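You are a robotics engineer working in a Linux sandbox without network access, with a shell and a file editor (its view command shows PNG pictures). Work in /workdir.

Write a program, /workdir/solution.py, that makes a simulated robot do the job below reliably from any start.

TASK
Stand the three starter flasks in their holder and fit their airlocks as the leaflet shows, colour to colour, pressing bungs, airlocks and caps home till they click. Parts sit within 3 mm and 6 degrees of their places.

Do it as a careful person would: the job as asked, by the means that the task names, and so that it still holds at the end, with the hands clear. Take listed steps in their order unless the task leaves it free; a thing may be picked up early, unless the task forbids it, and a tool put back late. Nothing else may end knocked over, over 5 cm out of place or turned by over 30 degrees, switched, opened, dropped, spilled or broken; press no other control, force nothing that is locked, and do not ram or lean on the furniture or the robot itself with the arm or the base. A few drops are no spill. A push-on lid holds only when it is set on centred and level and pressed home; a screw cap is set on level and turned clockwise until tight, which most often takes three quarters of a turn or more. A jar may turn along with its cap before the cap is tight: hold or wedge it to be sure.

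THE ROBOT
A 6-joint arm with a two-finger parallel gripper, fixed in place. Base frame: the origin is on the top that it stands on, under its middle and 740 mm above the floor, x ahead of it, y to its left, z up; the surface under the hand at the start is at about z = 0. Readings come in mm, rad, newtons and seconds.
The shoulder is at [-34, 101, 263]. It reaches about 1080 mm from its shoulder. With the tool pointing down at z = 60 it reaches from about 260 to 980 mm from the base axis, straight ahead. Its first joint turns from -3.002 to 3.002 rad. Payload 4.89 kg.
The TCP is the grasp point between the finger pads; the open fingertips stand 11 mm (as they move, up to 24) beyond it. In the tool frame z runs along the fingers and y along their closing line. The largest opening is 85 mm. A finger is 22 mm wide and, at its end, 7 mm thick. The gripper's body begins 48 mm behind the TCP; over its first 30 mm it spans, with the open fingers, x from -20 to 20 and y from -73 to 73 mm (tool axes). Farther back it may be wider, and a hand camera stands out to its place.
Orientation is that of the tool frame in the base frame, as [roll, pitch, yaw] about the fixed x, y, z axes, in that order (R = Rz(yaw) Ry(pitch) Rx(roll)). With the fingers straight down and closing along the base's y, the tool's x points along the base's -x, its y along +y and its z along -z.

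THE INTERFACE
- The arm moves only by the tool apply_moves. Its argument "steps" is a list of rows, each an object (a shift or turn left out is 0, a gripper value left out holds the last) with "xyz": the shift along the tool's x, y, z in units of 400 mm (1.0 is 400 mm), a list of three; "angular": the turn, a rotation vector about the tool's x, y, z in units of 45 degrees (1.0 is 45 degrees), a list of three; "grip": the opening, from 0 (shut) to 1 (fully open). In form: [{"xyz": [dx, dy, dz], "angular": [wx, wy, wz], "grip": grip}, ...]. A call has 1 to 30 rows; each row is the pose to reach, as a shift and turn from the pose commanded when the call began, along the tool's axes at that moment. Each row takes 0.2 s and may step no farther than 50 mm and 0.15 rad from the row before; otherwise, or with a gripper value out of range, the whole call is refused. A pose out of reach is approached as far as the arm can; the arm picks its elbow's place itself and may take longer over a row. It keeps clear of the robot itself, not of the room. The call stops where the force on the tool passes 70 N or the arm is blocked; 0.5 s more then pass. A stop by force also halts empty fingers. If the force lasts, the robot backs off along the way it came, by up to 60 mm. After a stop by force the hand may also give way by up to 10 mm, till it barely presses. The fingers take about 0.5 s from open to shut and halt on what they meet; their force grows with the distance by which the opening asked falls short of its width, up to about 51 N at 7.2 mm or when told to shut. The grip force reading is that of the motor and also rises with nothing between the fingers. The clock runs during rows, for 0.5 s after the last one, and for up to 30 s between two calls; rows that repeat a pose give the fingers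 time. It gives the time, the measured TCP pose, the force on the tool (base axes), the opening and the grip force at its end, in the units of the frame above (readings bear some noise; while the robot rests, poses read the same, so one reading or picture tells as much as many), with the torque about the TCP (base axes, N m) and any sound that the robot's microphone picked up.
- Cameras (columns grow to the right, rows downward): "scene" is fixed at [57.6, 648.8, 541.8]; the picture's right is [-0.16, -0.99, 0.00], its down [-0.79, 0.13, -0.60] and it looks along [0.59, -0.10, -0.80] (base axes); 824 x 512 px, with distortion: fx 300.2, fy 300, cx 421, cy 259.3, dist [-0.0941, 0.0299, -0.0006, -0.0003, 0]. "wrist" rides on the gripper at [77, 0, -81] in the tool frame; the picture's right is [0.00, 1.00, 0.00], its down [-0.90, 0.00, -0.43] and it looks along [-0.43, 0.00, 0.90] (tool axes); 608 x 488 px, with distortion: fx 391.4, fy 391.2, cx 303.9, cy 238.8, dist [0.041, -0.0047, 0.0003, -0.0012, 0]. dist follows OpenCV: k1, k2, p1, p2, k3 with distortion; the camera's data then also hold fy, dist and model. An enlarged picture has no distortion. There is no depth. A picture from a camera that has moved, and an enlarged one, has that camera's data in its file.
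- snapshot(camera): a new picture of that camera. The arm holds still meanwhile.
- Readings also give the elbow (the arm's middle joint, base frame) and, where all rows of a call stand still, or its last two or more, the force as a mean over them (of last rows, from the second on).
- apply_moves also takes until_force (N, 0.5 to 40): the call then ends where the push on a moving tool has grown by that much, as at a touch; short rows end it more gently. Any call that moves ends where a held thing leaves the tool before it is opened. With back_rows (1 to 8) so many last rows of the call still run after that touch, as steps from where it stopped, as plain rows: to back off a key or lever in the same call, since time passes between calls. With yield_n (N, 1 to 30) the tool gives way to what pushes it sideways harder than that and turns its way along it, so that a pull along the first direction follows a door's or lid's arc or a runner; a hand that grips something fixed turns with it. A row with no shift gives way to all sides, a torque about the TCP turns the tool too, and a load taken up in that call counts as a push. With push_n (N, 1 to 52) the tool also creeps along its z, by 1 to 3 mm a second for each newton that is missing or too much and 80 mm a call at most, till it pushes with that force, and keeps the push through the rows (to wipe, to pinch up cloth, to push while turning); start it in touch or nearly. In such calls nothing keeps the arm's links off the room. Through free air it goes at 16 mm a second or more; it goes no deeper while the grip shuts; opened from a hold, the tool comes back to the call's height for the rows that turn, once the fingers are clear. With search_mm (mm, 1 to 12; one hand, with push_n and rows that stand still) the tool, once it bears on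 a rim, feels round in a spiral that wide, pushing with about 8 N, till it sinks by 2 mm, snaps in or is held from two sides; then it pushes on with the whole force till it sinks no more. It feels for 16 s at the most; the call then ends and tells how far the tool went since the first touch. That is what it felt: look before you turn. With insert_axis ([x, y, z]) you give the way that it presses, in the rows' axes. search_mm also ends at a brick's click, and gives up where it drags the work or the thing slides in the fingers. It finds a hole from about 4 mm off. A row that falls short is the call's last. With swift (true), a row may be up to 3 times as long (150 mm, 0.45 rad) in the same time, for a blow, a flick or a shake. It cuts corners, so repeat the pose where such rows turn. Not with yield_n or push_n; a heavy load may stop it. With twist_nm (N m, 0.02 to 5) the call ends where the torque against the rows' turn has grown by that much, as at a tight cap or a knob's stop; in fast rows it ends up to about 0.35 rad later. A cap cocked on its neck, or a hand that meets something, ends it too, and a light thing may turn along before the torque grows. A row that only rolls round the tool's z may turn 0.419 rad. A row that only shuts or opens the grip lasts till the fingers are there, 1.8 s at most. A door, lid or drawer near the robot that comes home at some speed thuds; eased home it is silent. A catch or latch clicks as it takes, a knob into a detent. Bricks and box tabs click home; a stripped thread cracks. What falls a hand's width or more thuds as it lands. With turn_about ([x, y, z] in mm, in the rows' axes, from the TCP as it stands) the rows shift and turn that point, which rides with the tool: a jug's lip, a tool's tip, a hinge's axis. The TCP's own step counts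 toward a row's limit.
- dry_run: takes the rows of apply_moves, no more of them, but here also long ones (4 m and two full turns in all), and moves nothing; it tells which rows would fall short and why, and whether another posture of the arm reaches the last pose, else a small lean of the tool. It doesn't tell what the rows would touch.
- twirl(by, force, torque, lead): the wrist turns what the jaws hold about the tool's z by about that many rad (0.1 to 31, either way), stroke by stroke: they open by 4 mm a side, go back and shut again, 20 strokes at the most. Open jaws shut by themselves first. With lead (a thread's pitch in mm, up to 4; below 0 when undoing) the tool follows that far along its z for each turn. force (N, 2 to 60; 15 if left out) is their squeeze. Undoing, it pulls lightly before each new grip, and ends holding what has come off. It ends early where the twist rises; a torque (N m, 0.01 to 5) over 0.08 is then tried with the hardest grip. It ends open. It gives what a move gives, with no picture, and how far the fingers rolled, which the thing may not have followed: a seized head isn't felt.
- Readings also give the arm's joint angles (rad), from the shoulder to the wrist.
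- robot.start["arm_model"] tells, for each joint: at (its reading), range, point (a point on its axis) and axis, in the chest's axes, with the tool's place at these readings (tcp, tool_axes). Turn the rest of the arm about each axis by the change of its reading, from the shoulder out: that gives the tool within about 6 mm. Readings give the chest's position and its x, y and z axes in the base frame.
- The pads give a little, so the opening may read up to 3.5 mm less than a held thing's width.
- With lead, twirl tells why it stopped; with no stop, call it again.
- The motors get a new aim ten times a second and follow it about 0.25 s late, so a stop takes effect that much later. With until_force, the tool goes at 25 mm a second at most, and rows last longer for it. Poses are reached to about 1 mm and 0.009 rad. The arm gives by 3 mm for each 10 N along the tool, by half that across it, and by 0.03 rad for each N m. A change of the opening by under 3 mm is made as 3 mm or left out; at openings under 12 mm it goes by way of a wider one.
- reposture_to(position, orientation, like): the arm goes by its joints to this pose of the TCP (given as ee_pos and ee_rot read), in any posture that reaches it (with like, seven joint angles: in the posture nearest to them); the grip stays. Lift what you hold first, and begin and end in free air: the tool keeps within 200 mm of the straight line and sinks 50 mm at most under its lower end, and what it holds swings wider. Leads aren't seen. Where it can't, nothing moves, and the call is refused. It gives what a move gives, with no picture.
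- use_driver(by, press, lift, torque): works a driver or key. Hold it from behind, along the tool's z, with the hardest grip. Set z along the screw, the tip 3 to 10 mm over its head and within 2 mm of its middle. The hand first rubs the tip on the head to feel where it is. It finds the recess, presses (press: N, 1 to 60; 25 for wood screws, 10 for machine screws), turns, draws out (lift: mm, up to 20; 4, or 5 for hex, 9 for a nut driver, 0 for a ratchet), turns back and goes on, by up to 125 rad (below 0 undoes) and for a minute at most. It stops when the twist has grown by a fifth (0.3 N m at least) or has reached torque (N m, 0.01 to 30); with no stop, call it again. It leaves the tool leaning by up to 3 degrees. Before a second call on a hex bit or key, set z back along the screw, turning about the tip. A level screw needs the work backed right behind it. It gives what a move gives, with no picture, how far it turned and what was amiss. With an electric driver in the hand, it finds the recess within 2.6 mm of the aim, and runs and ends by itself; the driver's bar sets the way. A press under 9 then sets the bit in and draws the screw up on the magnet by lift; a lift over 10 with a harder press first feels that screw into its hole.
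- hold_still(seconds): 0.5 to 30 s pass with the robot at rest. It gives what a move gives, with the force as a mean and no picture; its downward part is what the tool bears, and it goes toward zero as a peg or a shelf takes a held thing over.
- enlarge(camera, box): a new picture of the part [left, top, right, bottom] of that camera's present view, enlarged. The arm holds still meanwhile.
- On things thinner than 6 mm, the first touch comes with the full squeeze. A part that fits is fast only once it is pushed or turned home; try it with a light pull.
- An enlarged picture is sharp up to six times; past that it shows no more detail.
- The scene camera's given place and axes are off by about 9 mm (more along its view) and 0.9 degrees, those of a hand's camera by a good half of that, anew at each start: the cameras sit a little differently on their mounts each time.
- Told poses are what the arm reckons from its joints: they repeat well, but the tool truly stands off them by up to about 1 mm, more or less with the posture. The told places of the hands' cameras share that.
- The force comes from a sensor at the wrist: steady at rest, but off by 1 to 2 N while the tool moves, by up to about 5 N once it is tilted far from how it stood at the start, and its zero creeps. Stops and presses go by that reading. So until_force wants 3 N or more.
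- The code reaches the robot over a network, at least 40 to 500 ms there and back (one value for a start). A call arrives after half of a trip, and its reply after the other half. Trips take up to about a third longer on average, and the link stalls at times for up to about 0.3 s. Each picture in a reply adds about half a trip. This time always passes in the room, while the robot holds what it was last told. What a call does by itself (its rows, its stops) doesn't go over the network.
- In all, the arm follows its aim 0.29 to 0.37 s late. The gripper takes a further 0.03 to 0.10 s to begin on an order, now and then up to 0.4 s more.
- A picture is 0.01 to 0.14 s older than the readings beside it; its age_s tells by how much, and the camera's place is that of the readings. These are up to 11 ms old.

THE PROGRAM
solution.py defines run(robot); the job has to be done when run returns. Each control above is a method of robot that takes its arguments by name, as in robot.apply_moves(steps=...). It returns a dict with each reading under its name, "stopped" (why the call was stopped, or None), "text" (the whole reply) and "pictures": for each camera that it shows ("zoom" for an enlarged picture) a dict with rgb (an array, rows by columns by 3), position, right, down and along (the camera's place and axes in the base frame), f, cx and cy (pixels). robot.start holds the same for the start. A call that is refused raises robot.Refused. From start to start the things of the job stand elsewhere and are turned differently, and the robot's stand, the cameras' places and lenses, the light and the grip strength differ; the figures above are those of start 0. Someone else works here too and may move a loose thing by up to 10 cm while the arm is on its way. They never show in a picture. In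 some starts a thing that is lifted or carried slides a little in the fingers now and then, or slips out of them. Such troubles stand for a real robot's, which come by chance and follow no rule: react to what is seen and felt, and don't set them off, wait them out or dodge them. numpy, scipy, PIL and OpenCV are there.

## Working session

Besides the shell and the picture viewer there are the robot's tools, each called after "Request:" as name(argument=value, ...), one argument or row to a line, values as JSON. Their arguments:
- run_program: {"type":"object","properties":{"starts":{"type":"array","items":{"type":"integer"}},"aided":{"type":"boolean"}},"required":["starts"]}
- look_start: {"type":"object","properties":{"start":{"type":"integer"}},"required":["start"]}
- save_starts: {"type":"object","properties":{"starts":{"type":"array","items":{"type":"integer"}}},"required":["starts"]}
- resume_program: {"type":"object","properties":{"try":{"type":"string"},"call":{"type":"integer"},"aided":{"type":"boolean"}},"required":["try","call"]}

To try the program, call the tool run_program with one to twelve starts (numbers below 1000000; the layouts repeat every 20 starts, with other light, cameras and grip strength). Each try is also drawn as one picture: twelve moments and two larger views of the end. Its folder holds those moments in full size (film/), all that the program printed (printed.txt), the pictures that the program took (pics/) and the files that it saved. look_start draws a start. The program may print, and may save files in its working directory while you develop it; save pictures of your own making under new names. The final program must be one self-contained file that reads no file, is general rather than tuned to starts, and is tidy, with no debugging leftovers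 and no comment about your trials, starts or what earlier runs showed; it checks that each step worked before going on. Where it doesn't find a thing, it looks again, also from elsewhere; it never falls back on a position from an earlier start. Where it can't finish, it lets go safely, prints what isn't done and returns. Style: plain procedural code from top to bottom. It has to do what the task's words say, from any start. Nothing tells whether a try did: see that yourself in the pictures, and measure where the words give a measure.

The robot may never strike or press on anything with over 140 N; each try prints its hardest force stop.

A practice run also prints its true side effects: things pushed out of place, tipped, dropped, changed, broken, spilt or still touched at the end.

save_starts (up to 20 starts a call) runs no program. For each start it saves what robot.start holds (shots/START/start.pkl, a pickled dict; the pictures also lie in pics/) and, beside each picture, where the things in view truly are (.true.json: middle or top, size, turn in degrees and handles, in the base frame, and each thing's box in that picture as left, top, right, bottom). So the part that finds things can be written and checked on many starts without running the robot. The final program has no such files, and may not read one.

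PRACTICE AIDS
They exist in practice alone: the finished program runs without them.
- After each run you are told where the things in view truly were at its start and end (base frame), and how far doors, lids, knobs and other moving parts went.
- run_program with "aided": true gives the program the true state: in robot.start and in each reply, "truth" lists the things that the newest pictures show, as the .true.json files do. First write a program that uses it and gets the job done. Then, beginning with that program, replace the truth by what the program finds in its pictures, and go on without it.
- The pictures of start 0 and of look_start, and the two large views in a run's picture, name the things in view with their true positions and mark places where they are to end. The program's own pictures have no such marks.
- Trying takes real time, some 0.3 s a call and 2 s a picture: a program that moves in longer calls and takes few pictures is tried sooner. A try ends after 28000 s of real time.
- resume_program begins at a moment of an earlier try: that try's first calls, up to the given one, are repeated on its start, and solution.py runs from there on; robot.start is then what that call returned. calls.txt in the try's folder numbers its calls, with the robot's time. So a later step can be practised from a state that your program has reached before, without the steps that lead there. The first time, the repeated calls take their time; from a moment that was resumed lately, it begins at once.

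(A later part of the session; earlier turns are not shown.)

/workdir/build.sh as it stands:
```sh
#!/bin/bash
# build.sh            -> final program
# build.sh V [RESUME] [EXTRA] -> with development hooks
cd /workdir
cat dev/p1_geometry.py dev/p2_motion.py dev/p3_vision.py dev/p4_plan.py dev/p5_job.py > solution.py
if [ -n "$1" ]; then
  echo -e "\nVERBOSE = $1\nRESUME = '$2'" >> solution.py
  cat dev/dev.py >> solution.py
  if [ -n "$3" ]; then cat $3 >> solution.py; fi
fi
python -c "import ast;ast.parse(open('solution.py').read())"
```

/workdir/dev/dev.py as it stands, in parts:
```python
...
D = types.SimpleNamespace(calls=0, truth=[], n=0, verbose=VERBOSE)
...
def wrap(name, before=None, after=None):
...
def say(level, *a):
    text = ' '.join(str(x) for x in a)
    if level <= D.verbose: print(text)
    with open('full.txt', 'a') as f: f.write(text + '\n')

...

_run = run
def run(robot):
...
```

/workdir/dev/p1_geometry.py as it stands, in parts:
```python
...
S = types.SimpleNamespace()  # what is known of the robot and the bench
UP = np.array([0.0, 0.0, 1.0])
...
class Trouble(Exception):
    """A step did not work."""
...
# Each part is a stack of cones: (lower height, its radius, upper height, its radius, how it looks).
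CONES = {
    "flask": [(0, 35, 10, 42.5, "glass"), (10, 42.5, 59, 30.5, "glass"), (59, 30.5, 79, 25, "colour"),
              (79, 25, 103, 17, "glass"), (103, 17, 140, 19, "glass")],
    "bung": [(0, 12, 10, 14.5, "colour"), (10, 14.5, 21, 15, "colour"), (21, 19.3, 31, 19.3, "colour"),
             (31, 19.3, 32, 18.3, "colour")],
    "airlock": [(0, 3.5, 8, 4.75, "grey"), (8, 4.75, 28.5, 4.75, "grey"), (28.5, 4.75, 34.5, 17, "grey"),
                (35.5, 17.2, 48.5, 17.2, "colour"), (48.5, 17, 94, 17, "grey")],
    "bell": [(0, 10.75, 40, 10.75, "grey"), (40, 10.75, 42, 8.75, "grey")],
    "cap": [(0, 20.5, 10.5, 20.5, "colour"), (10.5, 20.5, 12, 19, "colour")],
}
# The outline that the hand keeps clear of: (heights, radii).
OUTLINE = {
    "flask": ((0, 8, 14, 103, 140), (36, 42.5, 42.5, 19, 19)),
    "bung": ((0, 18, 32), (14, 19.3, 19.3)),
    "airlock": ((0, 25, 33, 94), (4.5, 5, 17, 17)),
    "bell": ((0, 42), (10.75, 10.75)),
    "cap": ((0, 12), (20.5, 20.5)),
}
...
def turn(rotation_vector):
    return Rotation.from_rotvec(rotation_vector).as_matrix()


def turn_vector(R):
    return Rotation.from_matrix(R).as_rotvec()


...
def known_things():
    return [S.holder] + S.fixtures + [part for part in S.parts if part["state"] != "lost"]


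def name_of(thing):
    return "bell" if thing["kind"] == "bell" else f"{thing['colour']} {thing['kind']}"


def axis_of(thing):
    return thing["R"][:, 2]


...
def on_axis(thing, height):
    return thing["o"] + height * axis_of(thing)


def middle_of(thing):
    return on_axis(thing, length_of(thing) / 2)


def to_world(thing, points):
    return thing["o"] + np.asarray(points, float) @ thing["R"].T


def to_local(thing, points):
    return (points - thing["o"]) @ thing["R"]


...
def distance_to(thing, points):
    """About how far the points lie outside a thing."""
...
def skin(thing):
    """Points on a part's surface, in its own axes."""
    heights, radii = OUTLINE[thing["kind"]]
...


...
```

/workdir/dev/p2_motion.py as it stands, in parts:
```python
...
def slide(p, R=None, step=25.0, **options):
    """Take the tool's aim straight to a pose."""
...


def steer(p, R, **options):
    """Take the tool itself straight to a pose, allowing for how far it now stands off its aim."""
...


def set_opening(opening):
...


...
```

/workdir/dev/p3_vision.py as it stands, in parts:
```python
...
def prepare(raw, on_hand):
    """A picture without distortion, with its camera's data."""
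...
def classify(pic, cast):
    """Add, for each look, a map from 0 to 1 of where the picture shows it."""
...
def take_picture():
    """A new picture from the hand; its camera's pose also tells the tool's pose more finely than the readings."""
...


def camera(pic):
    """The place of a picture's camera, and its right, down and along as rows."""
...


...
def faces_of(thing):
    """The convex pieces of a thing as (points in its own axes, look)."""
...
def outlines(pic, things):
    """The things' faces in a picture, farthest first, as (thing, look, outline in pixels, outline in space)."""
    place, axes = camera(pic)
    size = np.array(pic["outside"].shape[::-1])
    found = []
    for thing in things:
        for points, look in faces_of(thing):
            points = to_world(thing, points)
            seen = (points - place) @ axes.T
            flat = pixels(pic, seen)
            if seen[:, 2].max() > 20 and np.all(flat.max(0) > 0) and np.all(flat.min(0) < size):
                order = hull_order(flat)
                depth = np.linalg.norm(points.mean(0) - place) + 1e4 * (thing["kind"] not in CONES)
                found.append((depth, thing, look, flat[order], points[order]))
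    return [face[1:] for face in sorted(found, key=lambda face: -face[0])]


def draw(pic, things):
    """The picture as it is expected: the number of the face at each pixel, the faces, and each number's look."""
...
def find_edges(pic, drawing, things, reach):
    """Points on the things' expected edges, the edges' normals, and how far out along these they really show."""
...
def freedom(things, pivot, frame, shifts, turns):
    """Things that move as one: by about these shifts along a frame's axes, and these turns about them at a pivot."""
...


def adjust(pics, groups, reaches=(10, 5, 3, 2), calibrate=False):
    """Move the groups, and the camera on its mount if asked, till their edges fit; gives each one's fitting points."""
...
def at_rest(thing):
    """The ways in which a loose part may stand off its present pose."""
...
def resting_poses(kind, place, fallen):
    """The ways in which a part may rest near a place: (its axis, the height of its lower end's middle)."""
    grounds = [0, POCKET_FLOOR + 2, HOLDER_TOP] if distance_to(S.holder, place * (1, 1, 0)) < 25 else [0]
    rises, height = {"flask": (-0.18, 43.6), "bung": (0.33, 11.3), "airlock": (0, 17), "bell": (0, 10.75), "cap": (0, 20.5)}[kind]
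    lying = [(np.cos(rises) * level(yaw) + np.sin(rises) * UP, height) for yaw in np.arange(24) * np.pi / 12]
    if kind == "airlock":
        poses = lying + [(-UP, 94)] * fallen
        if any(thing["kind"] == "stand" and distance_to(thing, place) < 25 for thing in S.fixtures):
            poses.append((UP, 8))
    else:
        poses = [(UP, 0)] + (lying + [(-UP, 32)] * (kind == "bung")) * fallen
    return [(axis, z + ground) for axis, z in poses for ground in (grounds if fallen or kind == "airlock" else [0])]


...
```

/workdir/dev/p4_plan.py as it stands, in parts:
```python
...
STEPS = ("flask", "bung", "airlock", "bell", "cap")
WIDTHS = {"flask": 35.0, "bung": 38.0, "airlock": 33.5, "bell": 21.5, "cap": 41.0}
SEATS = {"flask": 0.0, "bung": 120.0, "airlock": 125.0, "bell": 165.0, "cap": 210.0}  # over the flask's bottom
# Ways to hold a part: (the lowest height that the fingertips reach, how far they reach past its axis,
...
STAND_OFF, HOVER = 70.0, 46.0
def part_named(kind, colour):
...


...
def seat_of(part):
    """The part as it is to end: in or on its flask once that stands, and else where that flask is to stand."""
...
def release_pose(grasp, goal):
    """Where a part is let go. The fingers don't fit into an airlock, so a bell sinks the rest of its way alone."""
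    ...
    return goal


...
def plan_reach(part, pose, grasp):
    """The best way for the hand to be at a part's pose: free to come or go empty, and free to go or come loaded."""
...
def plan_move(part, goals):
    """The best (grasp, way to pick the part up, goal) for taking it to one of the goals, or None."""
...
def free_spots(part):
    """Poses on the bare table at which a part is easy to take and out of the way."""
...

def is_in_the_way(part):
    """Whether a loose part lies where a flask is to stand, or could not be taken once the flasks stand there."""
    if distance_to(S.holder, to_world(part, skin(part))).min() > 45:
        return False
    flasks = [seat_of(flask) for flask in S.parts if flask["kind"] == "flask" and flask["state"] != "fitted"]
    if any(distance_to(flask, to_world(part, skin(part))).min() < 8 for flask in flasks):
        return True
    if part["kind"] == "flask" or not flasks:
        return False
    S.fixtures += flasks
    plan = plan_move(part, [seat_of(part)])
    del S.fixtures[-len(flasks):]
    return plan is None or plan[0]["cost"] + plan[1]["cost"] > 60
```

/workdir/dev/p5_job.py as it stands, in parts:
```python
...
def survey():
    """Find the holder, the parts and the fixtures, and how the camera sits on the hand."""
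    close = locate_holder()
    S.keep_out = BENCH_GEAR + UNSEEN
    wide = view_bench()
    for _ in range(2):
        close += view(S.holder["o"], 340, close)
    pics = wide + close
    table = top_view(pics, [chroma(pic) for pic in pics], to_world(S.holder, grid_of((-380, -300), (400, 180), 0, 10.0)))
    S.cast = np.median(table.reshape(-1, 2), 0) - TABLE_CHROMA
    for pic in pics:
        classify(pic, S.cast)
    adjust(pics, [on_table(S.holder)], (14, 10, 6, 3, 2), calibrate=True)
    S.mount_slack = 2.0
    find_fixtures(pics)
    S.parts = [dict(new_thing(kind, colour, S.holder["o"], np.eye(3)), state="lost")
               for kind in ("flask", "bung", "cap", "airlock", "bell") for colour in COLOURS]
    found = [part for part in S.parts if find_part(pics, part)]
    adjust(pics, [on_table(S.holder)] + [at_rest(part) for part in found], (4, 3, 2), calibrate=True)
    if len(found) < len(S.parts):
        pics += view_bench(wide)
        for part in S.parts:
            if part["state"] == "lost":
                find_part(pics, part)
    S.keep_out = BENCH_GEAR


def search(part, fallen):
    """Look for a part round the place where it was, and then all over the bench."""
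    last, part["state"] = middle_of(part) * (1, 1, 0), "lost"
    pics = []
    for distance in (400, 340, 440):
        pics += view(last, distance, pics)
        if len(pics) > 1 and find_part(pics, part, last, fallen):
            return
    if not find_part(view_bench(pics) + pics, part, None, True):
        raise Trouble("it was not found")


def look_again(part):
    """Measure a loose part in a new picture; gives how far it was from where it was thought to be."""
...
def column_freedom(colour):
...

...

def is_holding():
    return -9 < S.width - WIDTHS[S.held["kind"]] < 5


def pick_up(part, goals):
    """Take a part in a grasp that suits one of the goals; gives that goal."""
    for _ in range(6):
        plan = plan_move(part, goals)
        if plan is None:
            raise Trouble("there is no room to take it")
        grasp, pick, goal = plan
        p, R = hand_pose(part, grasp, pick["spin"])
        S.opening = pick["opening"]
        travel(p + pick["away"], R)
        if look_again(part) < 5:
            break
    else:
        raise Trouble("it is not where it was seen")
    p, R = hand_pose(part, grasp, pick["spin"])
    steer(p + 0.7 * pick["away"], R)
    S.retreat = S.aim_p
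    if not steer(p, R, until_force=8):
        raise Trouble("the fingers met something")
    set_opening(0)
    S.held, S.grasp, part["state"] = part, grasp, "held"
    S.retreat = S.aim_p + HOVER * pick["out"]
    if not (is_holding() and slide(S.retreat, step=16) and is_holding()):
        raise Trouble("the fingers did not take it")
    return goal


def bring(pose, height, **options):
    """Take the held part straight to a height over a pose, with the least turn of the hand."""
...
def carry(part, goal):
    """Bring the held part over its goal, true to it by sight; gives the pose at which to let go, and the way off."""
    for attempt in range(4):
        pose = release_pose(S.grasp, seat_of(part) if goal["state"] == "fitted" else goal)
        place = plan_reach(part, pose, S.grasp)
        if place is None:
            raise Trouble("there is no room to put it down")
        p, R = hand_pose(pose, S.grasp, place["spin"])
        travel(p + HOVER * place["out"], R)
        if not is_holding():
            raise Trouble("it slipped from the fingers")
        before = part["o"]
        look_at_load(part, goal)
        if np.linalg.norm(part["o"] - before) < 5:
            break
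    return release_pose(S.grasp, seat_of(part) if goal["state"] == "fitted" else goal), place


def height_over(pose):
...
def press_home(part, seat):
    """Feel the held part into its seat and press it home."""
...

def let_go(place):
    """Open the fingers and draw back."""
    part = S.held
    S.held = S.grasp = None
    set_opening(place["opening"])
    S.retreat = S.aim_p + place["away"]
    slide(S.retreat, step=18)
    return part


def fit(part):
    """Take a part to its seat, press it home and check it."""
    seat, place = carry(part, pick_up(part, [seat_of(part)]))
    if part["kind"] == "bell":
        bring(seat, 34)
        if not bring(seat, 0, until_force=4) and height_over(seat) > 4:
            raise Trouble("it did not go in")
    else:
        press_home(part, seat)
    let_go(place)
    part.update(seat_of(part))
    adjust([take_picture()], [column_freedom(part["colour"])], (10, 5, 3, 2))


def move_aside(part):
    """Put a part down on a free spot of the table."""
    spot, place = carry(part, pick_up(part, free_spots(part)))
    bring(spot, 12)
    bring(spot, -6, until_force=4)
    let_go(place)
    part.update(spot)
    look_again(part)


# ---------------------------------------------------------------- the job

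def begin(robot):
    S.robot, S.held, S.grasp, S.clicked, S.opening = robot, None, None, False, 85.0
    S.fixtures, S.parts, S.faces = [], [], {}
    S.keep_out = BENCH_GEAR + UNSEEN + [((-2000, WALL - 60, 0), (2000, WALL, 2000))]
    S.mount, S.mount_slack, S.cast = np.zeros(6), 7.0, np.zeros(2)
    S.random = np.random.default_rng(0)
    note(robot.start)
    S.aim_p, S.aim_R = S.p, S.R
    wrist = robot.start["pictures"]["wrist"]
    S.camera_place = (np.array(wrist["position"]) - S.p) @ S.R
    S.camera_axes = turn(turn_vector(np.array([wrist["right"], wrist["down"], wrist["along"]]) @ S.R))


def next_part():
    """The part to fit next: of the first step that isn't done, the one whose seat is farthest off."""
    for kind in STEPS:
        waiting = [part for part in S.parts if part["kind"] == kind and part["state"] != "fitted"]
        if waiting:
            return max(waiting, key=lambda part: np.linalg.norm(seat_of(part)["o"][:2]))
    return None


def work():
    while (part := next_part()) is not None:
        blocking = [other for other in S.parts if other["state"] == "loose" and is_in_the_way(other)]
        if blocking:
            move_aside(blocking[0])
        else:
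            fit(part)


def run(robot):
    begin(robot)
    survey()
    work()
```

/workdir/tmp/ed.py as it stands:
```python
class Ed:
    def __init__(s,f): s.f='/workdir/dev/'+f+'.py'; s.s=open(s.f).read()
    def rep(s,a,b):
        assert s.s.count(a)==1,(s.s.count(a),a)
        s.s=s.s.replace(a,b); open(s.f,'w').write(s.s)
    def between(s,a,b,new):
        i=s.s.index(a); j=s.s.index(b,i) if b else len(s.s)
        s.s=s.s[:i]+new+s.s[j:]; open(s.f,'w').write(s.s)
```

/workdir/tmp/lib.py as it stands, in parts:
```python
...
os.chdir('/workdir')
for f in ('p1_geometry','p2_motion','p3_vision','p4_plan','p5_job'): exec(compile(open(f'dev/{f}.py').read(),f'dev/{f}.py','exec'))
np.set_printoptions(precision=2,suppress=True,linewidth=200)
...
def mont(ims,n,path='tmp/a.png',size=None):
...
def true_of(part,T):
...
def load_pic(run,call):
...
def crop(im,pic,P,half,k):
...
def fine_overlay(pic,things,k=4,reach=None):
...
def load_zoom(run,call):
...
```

View /workdir/tmp/a.png

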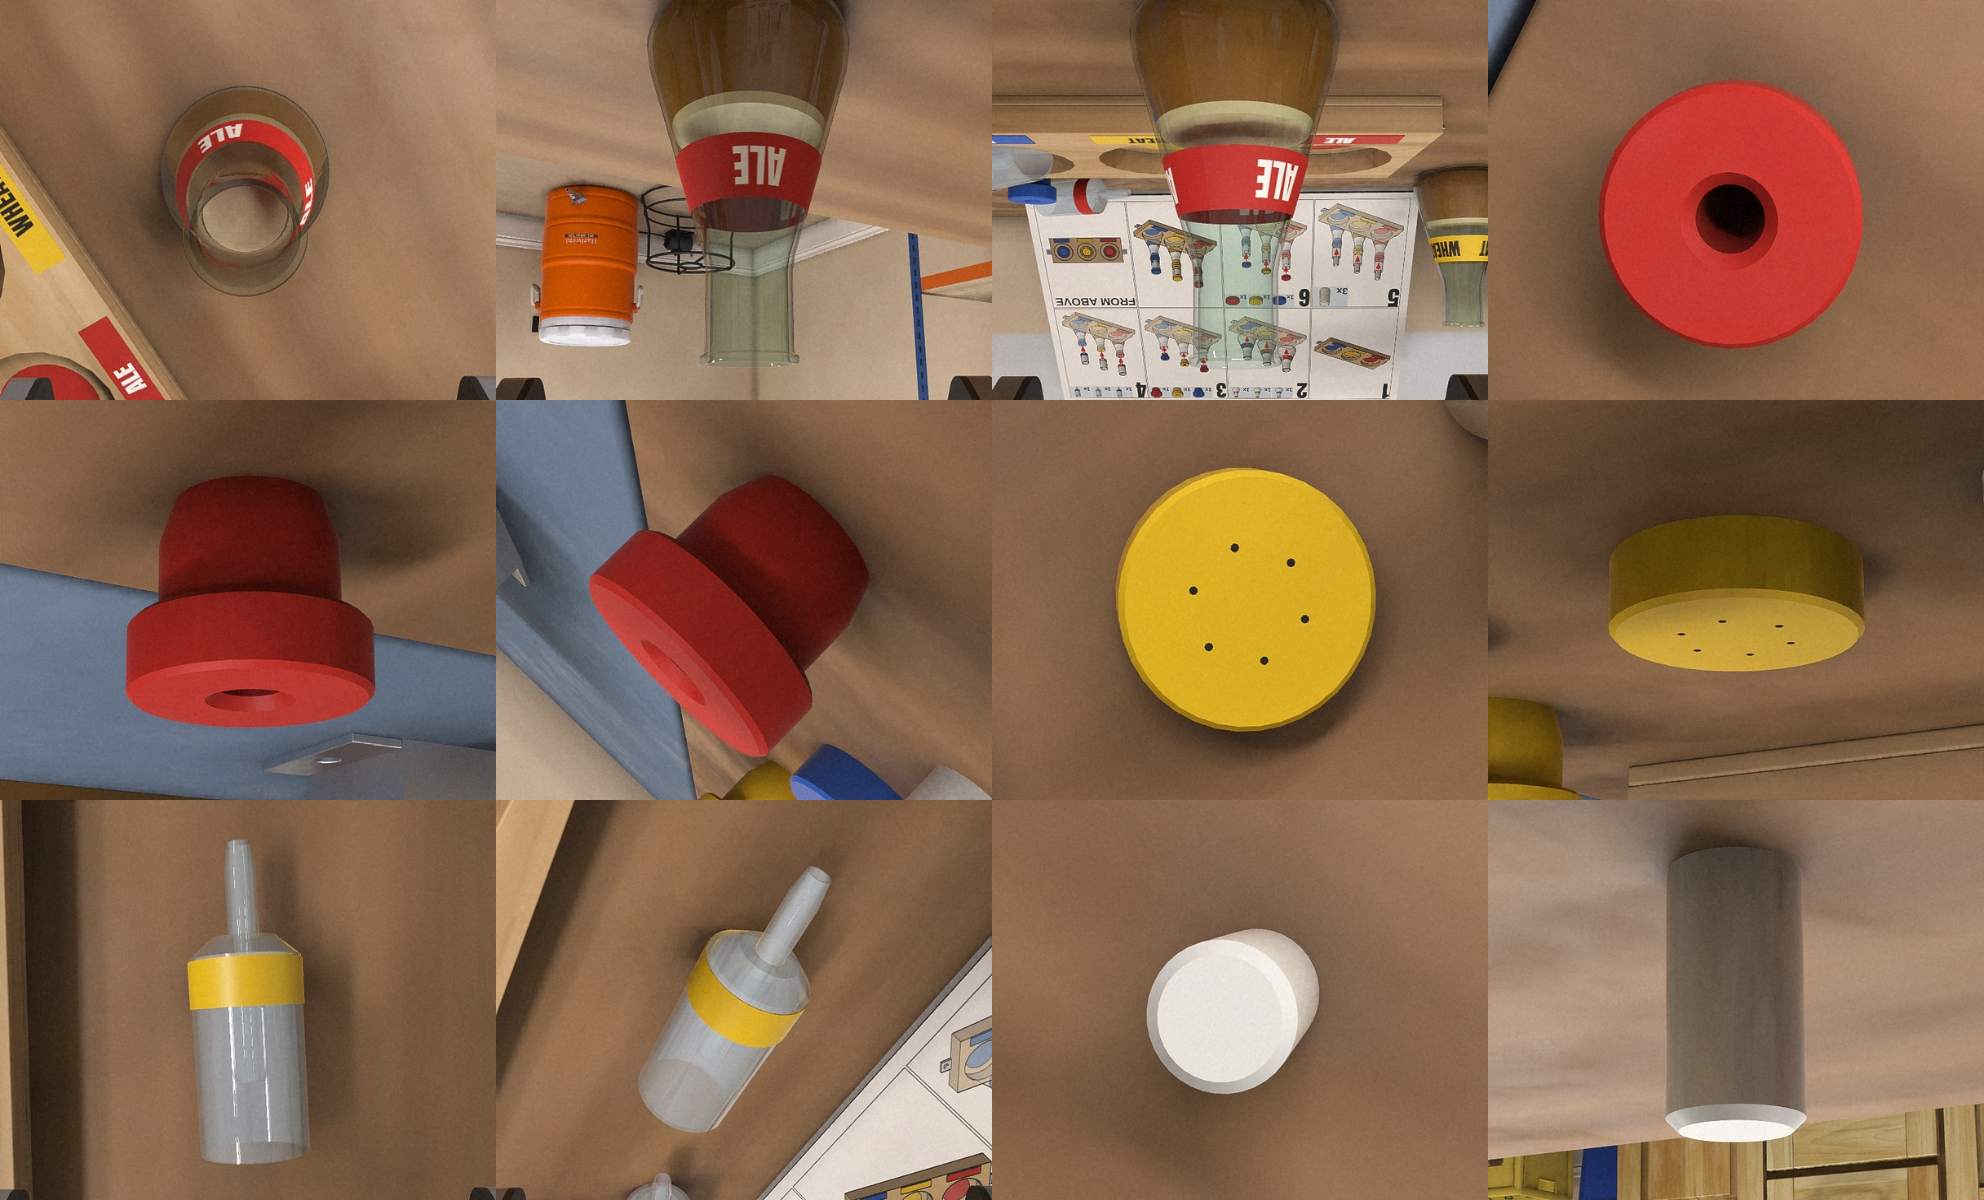

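```bash
cd /workdir && cat > tmp/shape.py <<'EOF'
exec(open('/workdir/tmp/lib.py').read())
calls={'flask':(22,25,28,31,34,37),'bung':(40,43,46,49,52),'cap':(55,58,62,65),'airlock':(68,71,74,77,80),'bell':(83,86,89,92)}
P={'flask':[[0,35],[10,42.5],[59,30.5],[81,24.5],[103,17],[140,17.5]],
   'bung':[[0,12],[10,14.5],[21,15],[21.01,19.3],[31,19.3],[32,18.3]],
   'airlock':[[0,3.5],[8,4.5],[28.5,4.5],[28.6,9],[34.5,16.8],[35.5,17.2],[48.5,17.2],[48.6,16.8],[94,16.8]],
   'bell':[[0,10.75],[40,10.75],[42,8.75]],'cap':[[0,20.5],[10.5,20.5],[12,19]]}
LK={'flask':['glass','glass','colour','glass','glass'],'bung':['colour','colour',None,'colour','colour'],'airlock':['grey','grey',None,'grey',None,'colour',None,'grey'],'bell':['grey']*2,'cap':['colour']*2}
P={k:np.array(v,float) for k,v in P.items()}
def setc():
    for k in P: CONES[k]=[(*P[k][i],*P[k][i+1],l) for i,l in enumerate(LK[k]) if l]
    S.faces={}
pics=[]
for k,cs in calls.items():
    for c in cs:
        raw,T=load_zoom('032_start0',c); pic=classify(prepare(raw,True),S.cast); pic['kind']=k; pic['place0']=pic['place'].copy(); pics.append(pic)
parts={'flask':part_named('flask','red'),'bung':part_named('bung','red'),'cap':part_named('cap','yellow'),'airlock':part_named('airlock','yellow'),'bell':max([p for p in S.parts if p['kind']=='bell'],key=lambda p:p['o'][0])}
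setc()
for k in parts: adjust([p for p in pics if p['kind']==k],[at_rest(parts[k])],(20,10,5))
idx={}; n=6
for k in P: idx[k]=n; n+=2*len(P[k])+4
pic0=n; n+=3*len(pics)
spread=np.ones(n); spread[:6]=[3,3,3,.01,.01,.01]; spread[pic0:]=0.35
for k in P:
    spread[idx[k]:idx[k]+2*len(P[k])]=1.5; spread[idx[k]]=1e-4; spread[idx[k]+2*len(P[k])-2]=0.1
    spread[idx[k]+2*len(P[k]):idx[k]+2*len(P[k])+4]=[5,5,.1*(k=='airlock')+1e-6,.3*(k=='airlock')+1e-6]
moved=np.zeros(n)
for reach in (14,10,8,5,4,3,3,3):
    rows=[];offs=[]
    for j,pic in enumerate(pics):
        k=pic['kind']; part=parts[k]; place,axes=camera(pic)
        pts,nor,off=find_edges(pic,draw(pic,known_things()),[part],reach)
        seen=(pts-place)@axes.T; nor=nor*pic['f']/seen[:,2:]; slope=np.c_[nor,-np.sum(nor*seen[:,:2],1)/seen[:,2]]; w=slope@axes
        row=np.zeros((len(pts),n)); row[:,:6]=-np.c_[slope,np.cross(seen,slope)]; row[:,pic0+3*j:pic0+3*j+3]=-w
        loc=to_local(part,pts); wl=w@part['R']; rho=np.hypot(loc[:,0],loc[:,1]); wr=np.sum(wl[:,:2]*loc[:,:2],1)/rho
        hr=np.c_[loc[:,2],rho]; segs=[i for i,l in enumerate(LK[k]) if l]
        for m in range(len(pts)):
            best=None
            for i in segs:
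                a,b=P[k][i],P[k][i+1]; t=np.clip((hr[m]-a)@(b-a)/((b-a)@(b-a)),0,1); d=np.linalg.norm(a+t*(b-a)-hr[m])
                if best is None or d<best[0]: best=d,i,t
            _,i,t=best; c=idx[k]+2*i
            row[m,c:c+4]=[(1-t)*wl[m,2],(1-t)*wr[m],t*wl[m,2],t*wr[m]]
        c=idx[k]+2*len(P[k]); row[:,c:c+2]=w[:,:2]; row[:,c+2]=np.cross(pts-part['o'],w)[:,2]; row[:,c+3]=w[:,2]
        rows.append(row*spread); offs.append(off)
    A=np.vstack(rows); b=np.concatenate(offs); mis=0*b
    for tol in np.geomspace(reach,max(.7,reach/5),6):
        W=A.T*0.5/(1+(mis/tol)**2)**2; step=np.linalg.solve(W@A+np.eye(n),W@b-moved/spread); mis=b-A@step
    step*=spread; moved+=step; S.mount=S.mount+step[:6]
    for k in P:
        c=idx[k]+2*len(P[k]); P[k]+=step[idx[k]:c].reshape(-1,2); parts[k]['o']=parts[k]['o']+[step[c],step[c+1],step[c+3]]; parts[k]['R']=turn(step[c+2]*UP)@parts[k]['R']
    for j,pic in enumerate(pics): pic['place']=pic['place']+step[pic0+3*j:pic0+3*j+3]
    setc(); print(reach,len(b),np.median(abs(mis)))
print(S.mount[:3],np.degrees(S.mount[3:]))
for k in P: print(k,P[k].round(2).tolist(),middle_of(parts[k]))
print(moved[pic0:].reshape(-1,3).std(0))
mont([fine_overlay(pics[i],[parts[pics[i]['kind']]],1,3) for i in (0,3,5,6,9,10,11,14,15,18,20,23)],4,size=(500,400))
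pickle.dump((pics,parts,P,S.mount),open('tmp/shape.pkl','wb'))
EOF
python tmp/shape.py
```

```text
14 5099 0.25090596458739095
10 5161 0.22485984072025847
8 5140 0.21602129450078794
5 5097 0.2053317664136809
4 5074 0.19890356400056278
3 5047 0.19388602686359444
3 5047 0.19662682237825163
3 5044 0.19539548050293765
[ -1.96  -1.2  -11.56] [-0.35  0.56  0.19]
flask [[0.0, 35.0], [10.0, 42.5], [59.54, 29.45], [81.57, 22.94], [103.0, 17.0], [140.0, 15.5]] [358.58 443.26  70.  ]
bung [[-0.0, 12.33], [6.81, 14.55], [21.0, 14.57], [20.94, 19.47], [31.05, 19.51], [32.04, 18.58]] [308.41 883.79  16.  ]
airlock [[0.0, 3.43], [8.04, 4.66], [28.5, 4.63], [27.9, 9.6], [35.07, 16.92], [34.9, 17.63], [48.75, 17.67], [48.99, 17.16], [93.98, 17.01]] [ 68.14 433.57  16.78]
bell [[-0.0, 11.02], [40.02, 11.02], [42.01, 9.04]] [355.32 733.76  21.  ]
cap [[-0.0, 20.17], [11.03, 20.2], [12.01, 19.24]] [182.25 780.2    6.  ]
[0.17 0.2  0.13]
```

View /workdir/tmp/a.png

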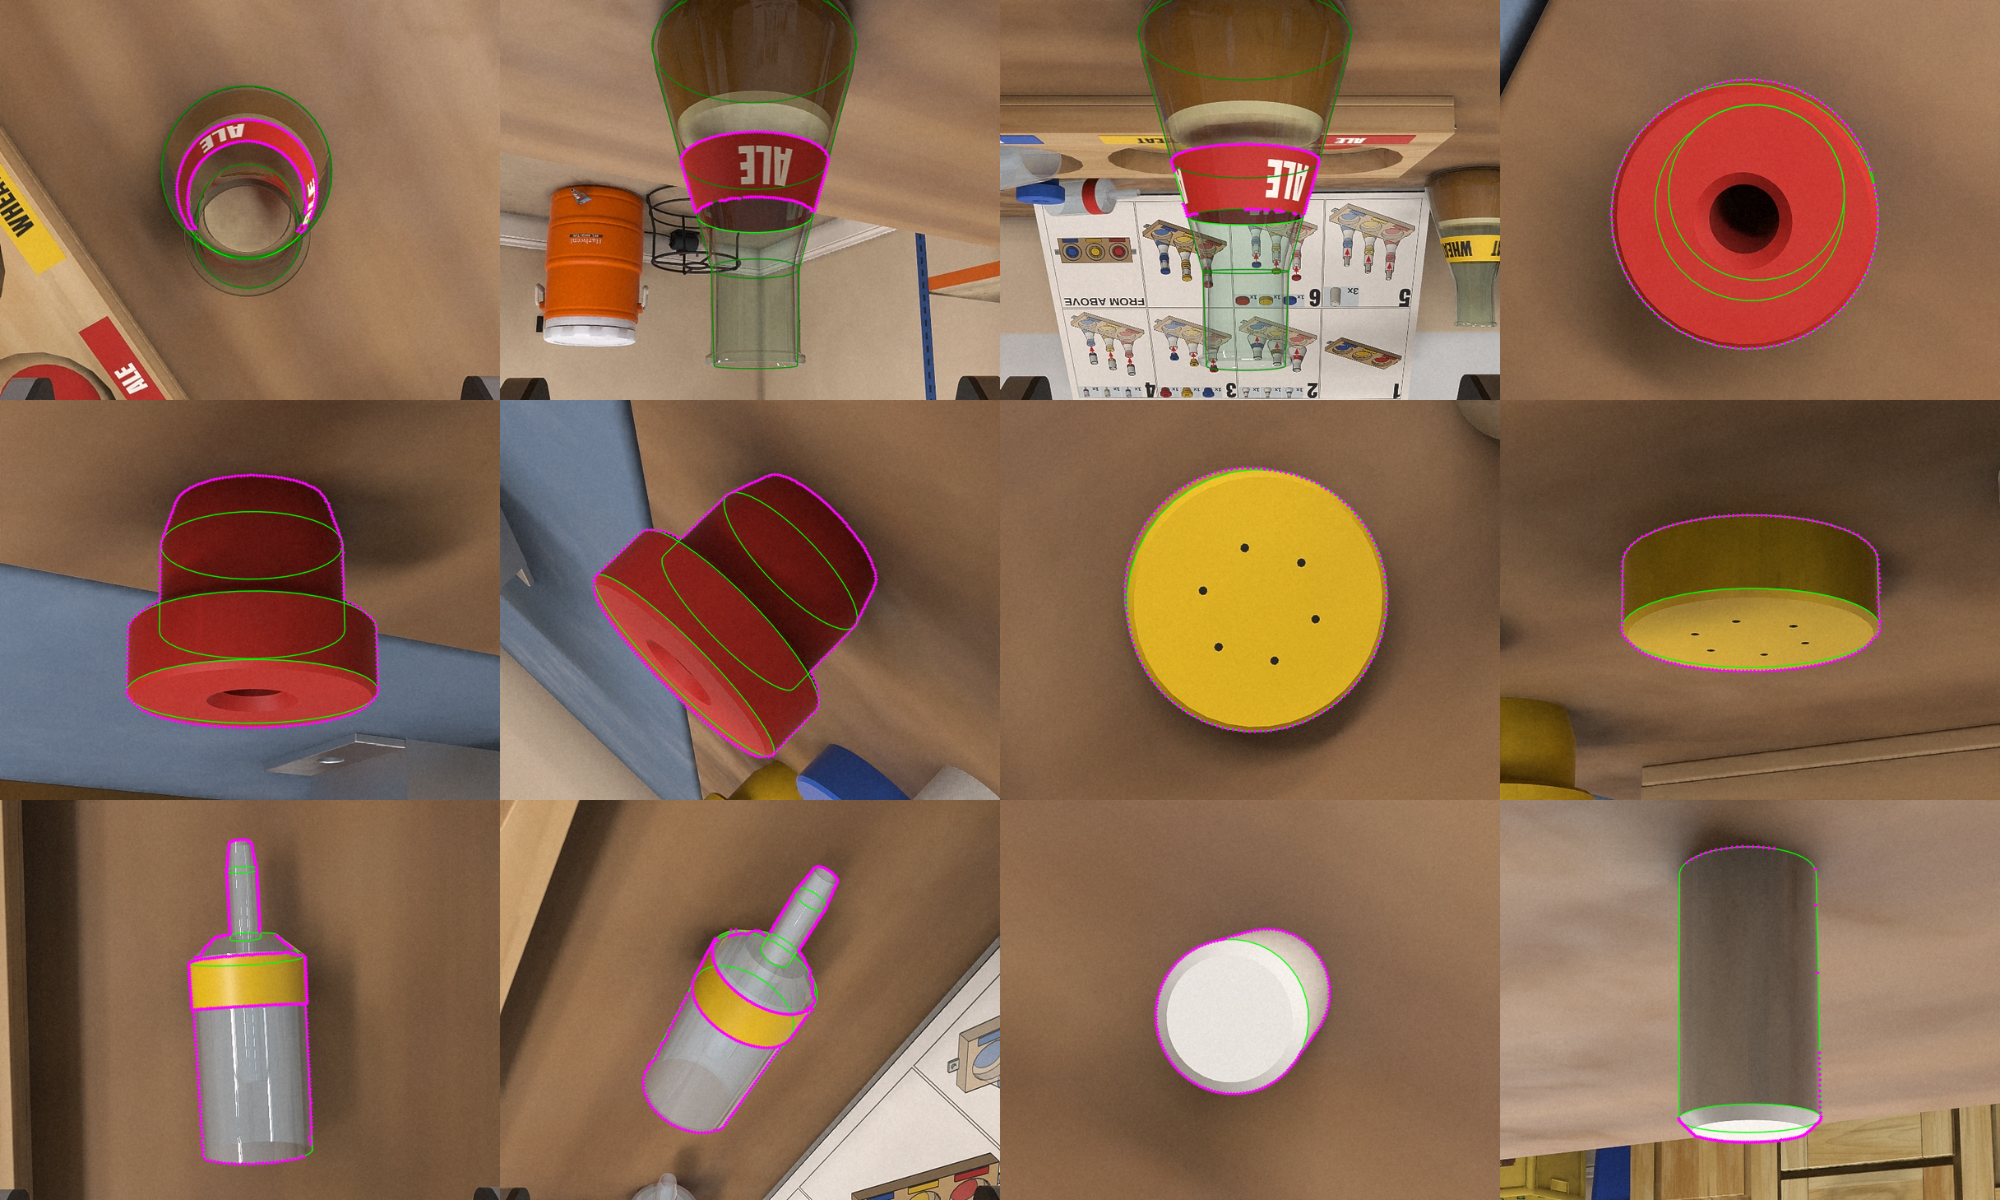

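```bash
cd /workdir && cat > /tmp/e.py <<'EOF'
exec(open('/workdir/tmp/ed.py').read())
e=Ed('p1_geometry')
e.between('CONES = {','# The outline that the hand','''CONES = {
    "flask": [(0, 36, 10, 42.5, "glass"), (10, 42.5, 59.5, 29.45, "glass"), (59.5, 29.45, 81.6, 22.95, "colour"),
              (81.6, 22.95, 103, 17, "glass"), (103, 17, 140, 18.5, "glass")],
    "bung": [(0, 12.3, 6.8, 14.55, "colour"), (6.8, 14.55, 21, 14.55, "colour"), (21, 19.5, 31, 19.5, "colour"),
             (31, 19.5, 32, 18.5, "colour")],
    "airlock": [(0, 3.45, 8, 4.65, "grey"), (8, 4.65, 28, 4.65, "grey"), (28, 9.6, 35, 17, "grey"),
                (35, 17.65, 48.8, 17.65, "colour"), (48.8, 17.05, 94, 17.05, "grey")],
    "bell": [(0, 11, 40, 11, "grey"), (40, 11, 42, 9, "grey")],
    "cap": [(0, 20.2, 11, 20.2, "colour"), (11, 20.2, 12, 19.2, "colour")],
}
''')
e.rep('''(14, 19.3, 19.3)''','(14, 19.5, 19.5)')
e.rep('''((0, 42), (10.75, 10.75))''','((0, 42), (11, 11))')
e.rep('''((0, 12), (20.5, 20.5))''','((0, 12), (20.2, 20.2))')
e=Ed('p3_vision')
e.rep('''    for thing in things:
        for points, look in faces_of(thing):
            points = to_world(thing, points)
''','''    for thing in things:
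        squash = min(S.width / 39, 1) if thing is S.held and thing["kind"] == "bung" else 1
        for points, look in faces_of(thing):
            points = to_world(thing, points * (1, squash, 1))
''')
e.rep('"bell": (0, 10.75), "cap": (0, 20.5)}','"bell": (0, 11), "cap": (0, 20.2)}')
e=Ed('p4_plan')
e.rep('''"bung": 120.0, "airlock": 125.0, "bell": 165.0, "cap": 210.0}''','''"bung": 119.0, "airlock": 123.0, "bell": 165.0, "cap": 207.0}''')
EOF
python /tmp/e.py
cat > tmp/t11.py <<'EOF'
exec(open('/workdir/tmp/lib.py').read())
ims=[]
for c in map(int,sys.argv[2:]):
    pic,T=load_pic(sys.argv[1],c); S.mount=np.r_[-1.96,-1.2,-11.56,np.radians([-.35,.56,.19])]
    part=S.held or min([p for p in S.parts if p['state']!='lost'],key=lambda p:np.linalg.norm(middle_of(p)-S.p-S.R[:,2]*100))
    b=dict(part)
    if S.held: n=adjust([pic],[freedom([part], on_axis(part, S.grasp["height"]), S.R, (3, 0.5, 3), (0.02, 0.12, 0.02))],(16,8,4,2))
    else: n=adjust([pic],[at_rest(part)],(12,6,3,2))
    t=true_of(part,T); print(c,name_of(part),n,'shift',(middle_of(part)-middle_of(b))@S.R,'turn',np.degrees(turn_vector(part['R']@b['R'].T))@S.R,'err',middle_of(part)-t['centre'],np.degrees(np.arccos(axis_of(part)[2])),t['tilt'])
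    ims.append(crop(fine_overlay(pic,[part],3,4),pic,middle_of(part),100,3))
mont(ims,3)
EOF
python tmp/t11.py 031_start0 27 21 48 54 72 41
```

```text
27 blue bung [72] shift [-0.63 -0.    1.49] turn [ 0.18 -0.32  0.12] err [ 0.24 -0.25 -0.35] 0.17693871346915477 0
21 blue bung [99] shift [-0.54  0.48 -0.  ] turn [ 0.  0. -0.] err [ 0.44 -0.14  0.  ] 0.0 0
48 blue flask [96] shift [1.08 2.66 0.  ] turn [-0. -0. -0.] err [-0.05 -0.66  0.  ] 0.0 0
54 blue flask [130] shift [2.44 0.04 0.43] turn [ 0.09 -0.07 -0.15] err [ 0.11 -0.52 -0.19] 0.37336116466088387 0
72 yellow flask [153] shift [ 0.97 -0.38  0.32] turn [ 0.43 -0.16 -0.34] err [-0.21 -0.26  0.13] 5.176199703368439 5
41 blue airlock [150] shift [-1.91  0.07  2.46] turn [ 0.19 -0.78 -0.39] err [ 0.18 -0.72 -0.67] 90.7435903455274 90
```

View /workdir/tmp/a.png

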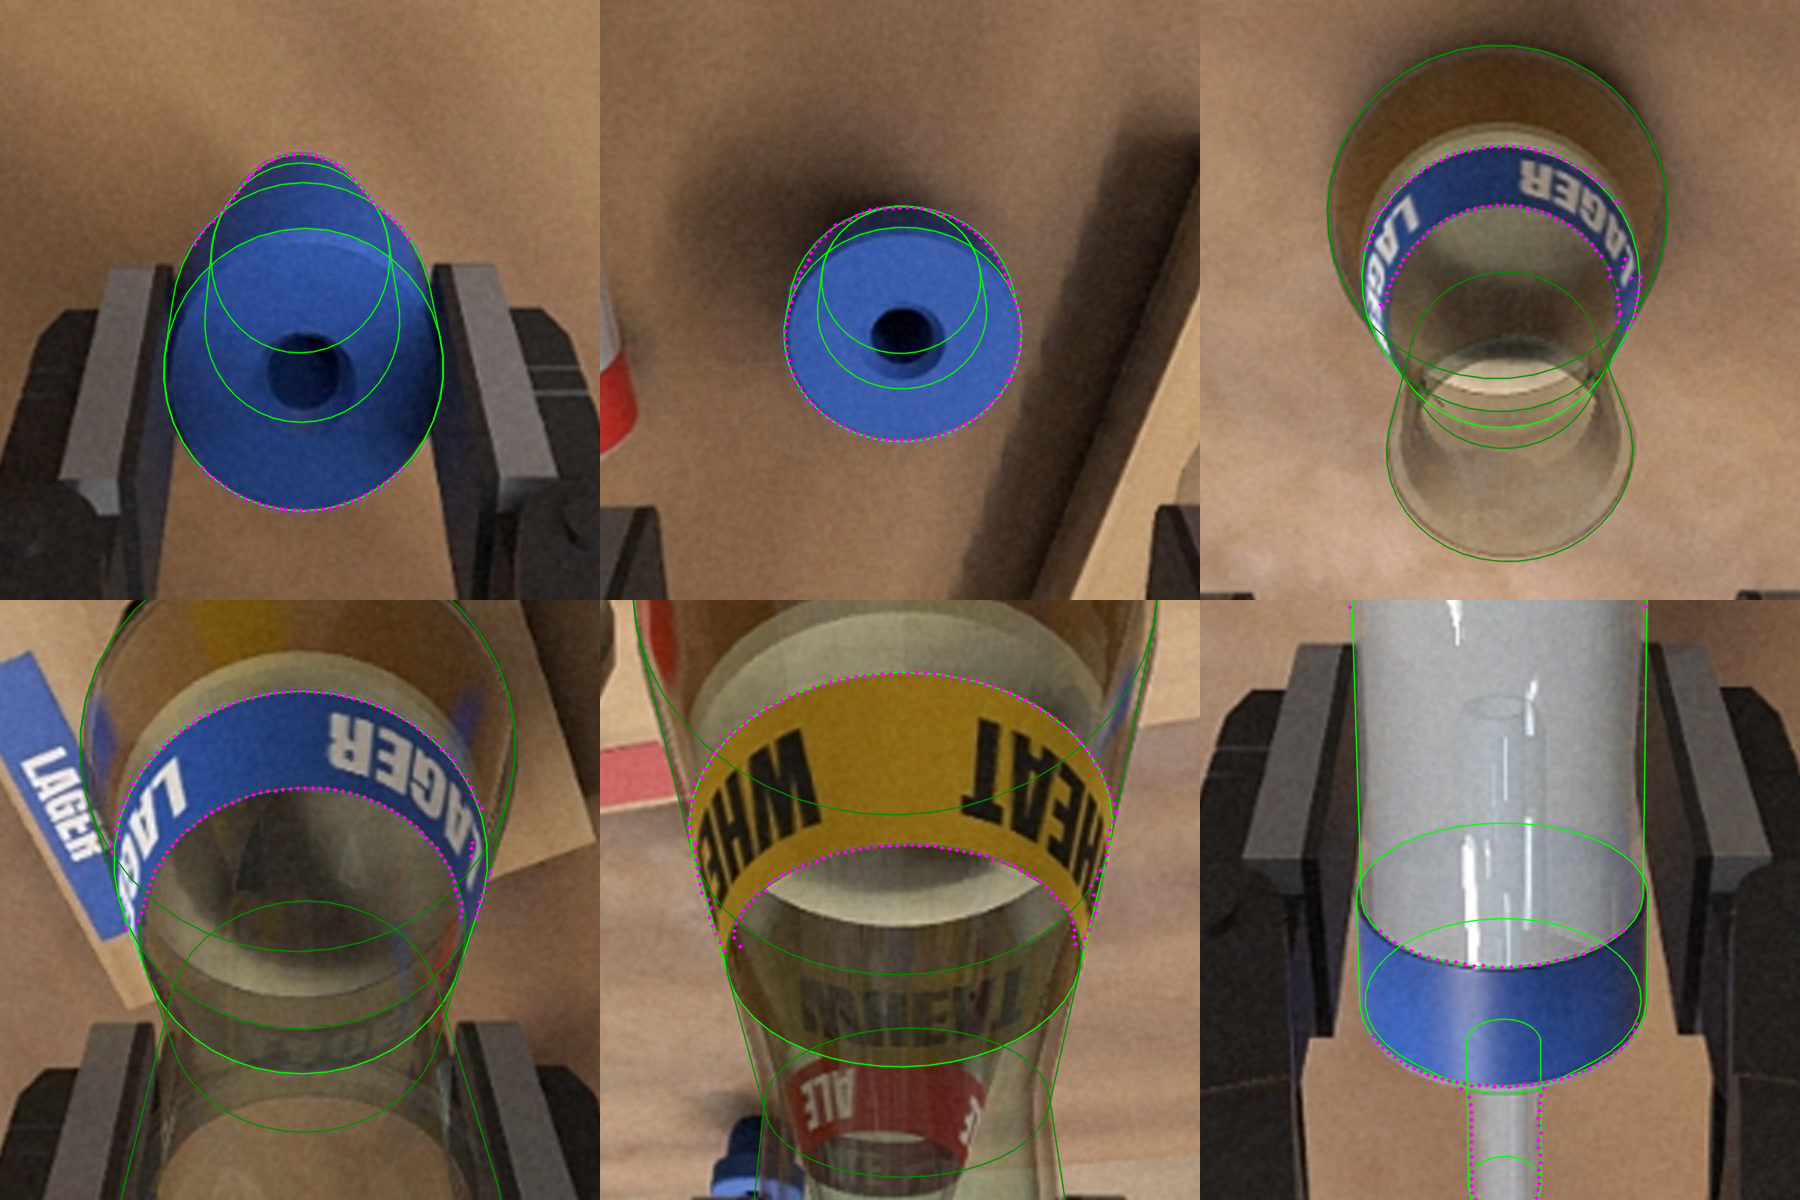

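```bash
cd /workdir && cat > /tmp/e.py <<'EOF'
exec(open('/workdir/tmp/ed.py').read())
e=Ed('p4_plan')
e.between('def is_in_the_way',None,'''def is_in_the_way(part):
    """Whether a loose part lies where a flask is to stand, or would be hard to take once the flasks stand there."""
    points = to_world(part, skin(part))
    flasks = [other for other in S.parts if other["kind"] == "flask" and other["state"] != "fitted" and other is not part]
    if not flasks or distance_to(S.holder, points).min() > 45:
        return False
    if any(distance_to(seat_of(flask), points).min() < 8 for flask in flasks):
        return True
    earlier = [other for other in S.parts if STEPS.index(other["kind"]) < STEPS.index(part["kind"])]
    present = [dict(other) for other in earlier]
    for other in earlier:
        other.update(seat_of(other))
    plan = plan_move(part, [seat_of(part)])
    for other, state in zip(earlier, present):
        other.update(state)
    return bool(earlier) and (plan is None or plan[0]["cost"] + plan[1]["cost"] > 45)
''')
e=Ed('p5_job')
e.rep('''    S.retreat = S.aim_p
    if not steer(p, R, until_force=8):
        raise Trouble("the fingers met something")
    set_opening(0)
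    S.held, S.grasp, part["state"] = part, grasp, "held"
    S.retreat = S.aim_p + HOVER * pick["out"]
    if not (is_holding() and slide(S.retreat, step=16) and is_holding()):
        raise Trouble("the fingers did not take it")
    return goal
''','''    S.way_out = pick["away"]
    if not steer(p, R, until_force=8):
        raise Trouble("the fingers met something")
    set_opening(0)
    if not fills_hand(part):
        set_opening(pick["opening"])
        raise Trouble("the fingers did not take it")
    S.held, S.grasp, S.way_out, part["state"] = part, grasp, HOVER * pick["out"], "held"
    back_off()
    check_hold()
    return goal
''')
e.rep('''def is_holding():
    return -9 < S.width - WIDTHS[S.held["kind"]] < 5
''','''def fills_hand(part):
    return -12 < S.width - WIDTHS[part["kind"]] < 5


def check_hold():
    if not fills_hand(S.held):
        raise Trouble("it slipped from the fingers")


def back_off():
    """Leave the close quarters that the hand has gone into."""
    way, S.way_out = S.way_out, None
    if way is not None:
        slide(S.aim_p + way, step=17)
''')
e.rep('''        if not is_holding():
            raise Trouble("it slipped from the fingers")
        before = part["o"]''','''        check_hold()
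        before = part["o"]''')
e.rep('''        if not is_holding():
            raise Trouble("it slipped from the fingers")
        if S.clicked or''','''        check_hold()
        if S.clicked or''')
e.rep('''    return release_pose(S.grasp, seat_of(part) if goal["state"] == "fitted" else goal), place
''','''    S.way_out = HOVER * place["out"]
    return release_pose(S.grasp, seat_of(part) if goal["state"] == "fitted" else goal), place
''')
e.between('def let_go','# ---------------------------------------------------------------- the job','''def let_go(place):
    """Open the fingers and draw back."""
    S.held["state"] = "loose"
    S.held = S.grasp = None
    set_opening(place["opening"])
    S.way_out = place["away"]
    back_off()


def fit(part):
    """Take a part to its seat, press it home and check it."""
    if S.held is None:
        pick_up(part, [seat_of(part)])
    seat, place = carry(part, seat_of(part))
    if part["kind"] == "bell":
        bring(seat, 34)
        if not bring(seat, 0, until_force=4) and height_over(seat) > 4:
            raise Trouble("it did not go in")
    else:
        press_home(part, seat)
    let_go(place)
    if part["kind"] != "flask":
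        part.update(seat_of(part))
    part["state"] = "fitted"
    adjust([take_picture()], [column_freedom(part["colour"])], (10, 5, 3, 2))


def move_aside(part):
    """Put a part down on a free spot of the table."""
    spots = free_spots(part)
    if S.held is None:
        spots = [pick_up(part, spots)]
    spot, place = carry(part, next((spot for spot in spots if plan_reach(part, spot, S.grasp)), spots[0]))
    bring(spot, 12)
    bring(spot, -6, until_force=4)
    check_hold()
    let_go(place)
    part.update(spot)
    look_again(part)


def make_room(part):
    """Move a part aside, or else the nearest loose one that can be taken."""
    loose = [other for other in S.parts if other["state"] == "loose"]
    for other in sorted(loose, key=lambda other: distance_to(part, to_world(other, skin(other))).min())[:4]:
        if plan_move(other, free_spots(other)) is not None:
            return move_aside(other)
    raise Trouble("there is no room to take it")


def recover(part):
    """After a step has failed, get the hand clear; a part that it doesn't hold has to be looked for anew."""
    if S.held is not None and not fills_hand(S.held):
        part, S.held, S.grasp = S.held, None, None
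        S.way_out = 40 * UP
    back_off()
    if S.held is None and part["state"] != "fitted":
        part["state"] = "lost"


''')
e.rep('''S.robot, S.held, S.grasp, S.clicked, S.opening = robot, None, None, False, 85.0''','''S.robot, S.held, S.grasp, S.way_out, S.clicked, S.opening = robot, None, None, None, False, 85.0''')
e.rep('''state="lost")
               for kind''','''state="lost", failures=0)
               for kind''')
e.between('def next_part','def run','''def next_part():
    """The part to fit next: of the first step that isn't done, the one whose seat is farthest off."""
    for kind in STEPS:
        waiting = [part for part in S.parts if part["kind"] == kind and part["state"] != "fitted"]
        if waiting:
            return max(waiting, key=lambda part: (part is S.held, np.linalg.norm(seat_of(part)["o"][:2])))
    return None


def work():
    """Fit one part after the other, and deal with whatever comes between."""
    for _ in range(80):
        part = next_part()
        if part is None or any(other["failures"] > 7 for other in S.parts):
            return
        lost = [other for other in S.parts if other["state"] == "lost"]
        blocking = [other for other in S.parts if other["state"] == "loose" and is_in_the_way(other)]
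        if S.held is not None:
            part, action = S.held, fit if S.held is part and not blocking and part["failures"] % 2 else move_aside
        elif lost:
            part, action = lost[0], search
        elif blocking:
            part, action = blocking[0], make_room
        else:
            action = make_room if plan_move(part, [seat_of(part)]) is None else fit
        try:
            action(part)
        except Trouble as trouble:
            print(f"{name_of(part)}: {trouble}")
            part["failures"] += 1
            recover(part)


''')
e.rep('def search(part, fallen):','def search(part, fallen=True):')
e=Ed('dev')
e.rep("_run = run","wrap('recover', before=lambda part: say(1, '  RECOVER', name_of(part), D.calls, S.p, S.width))\n_run = run")
EOF
python /tmp/e.py; ./build.sh 1
```

```text
(no output)
```

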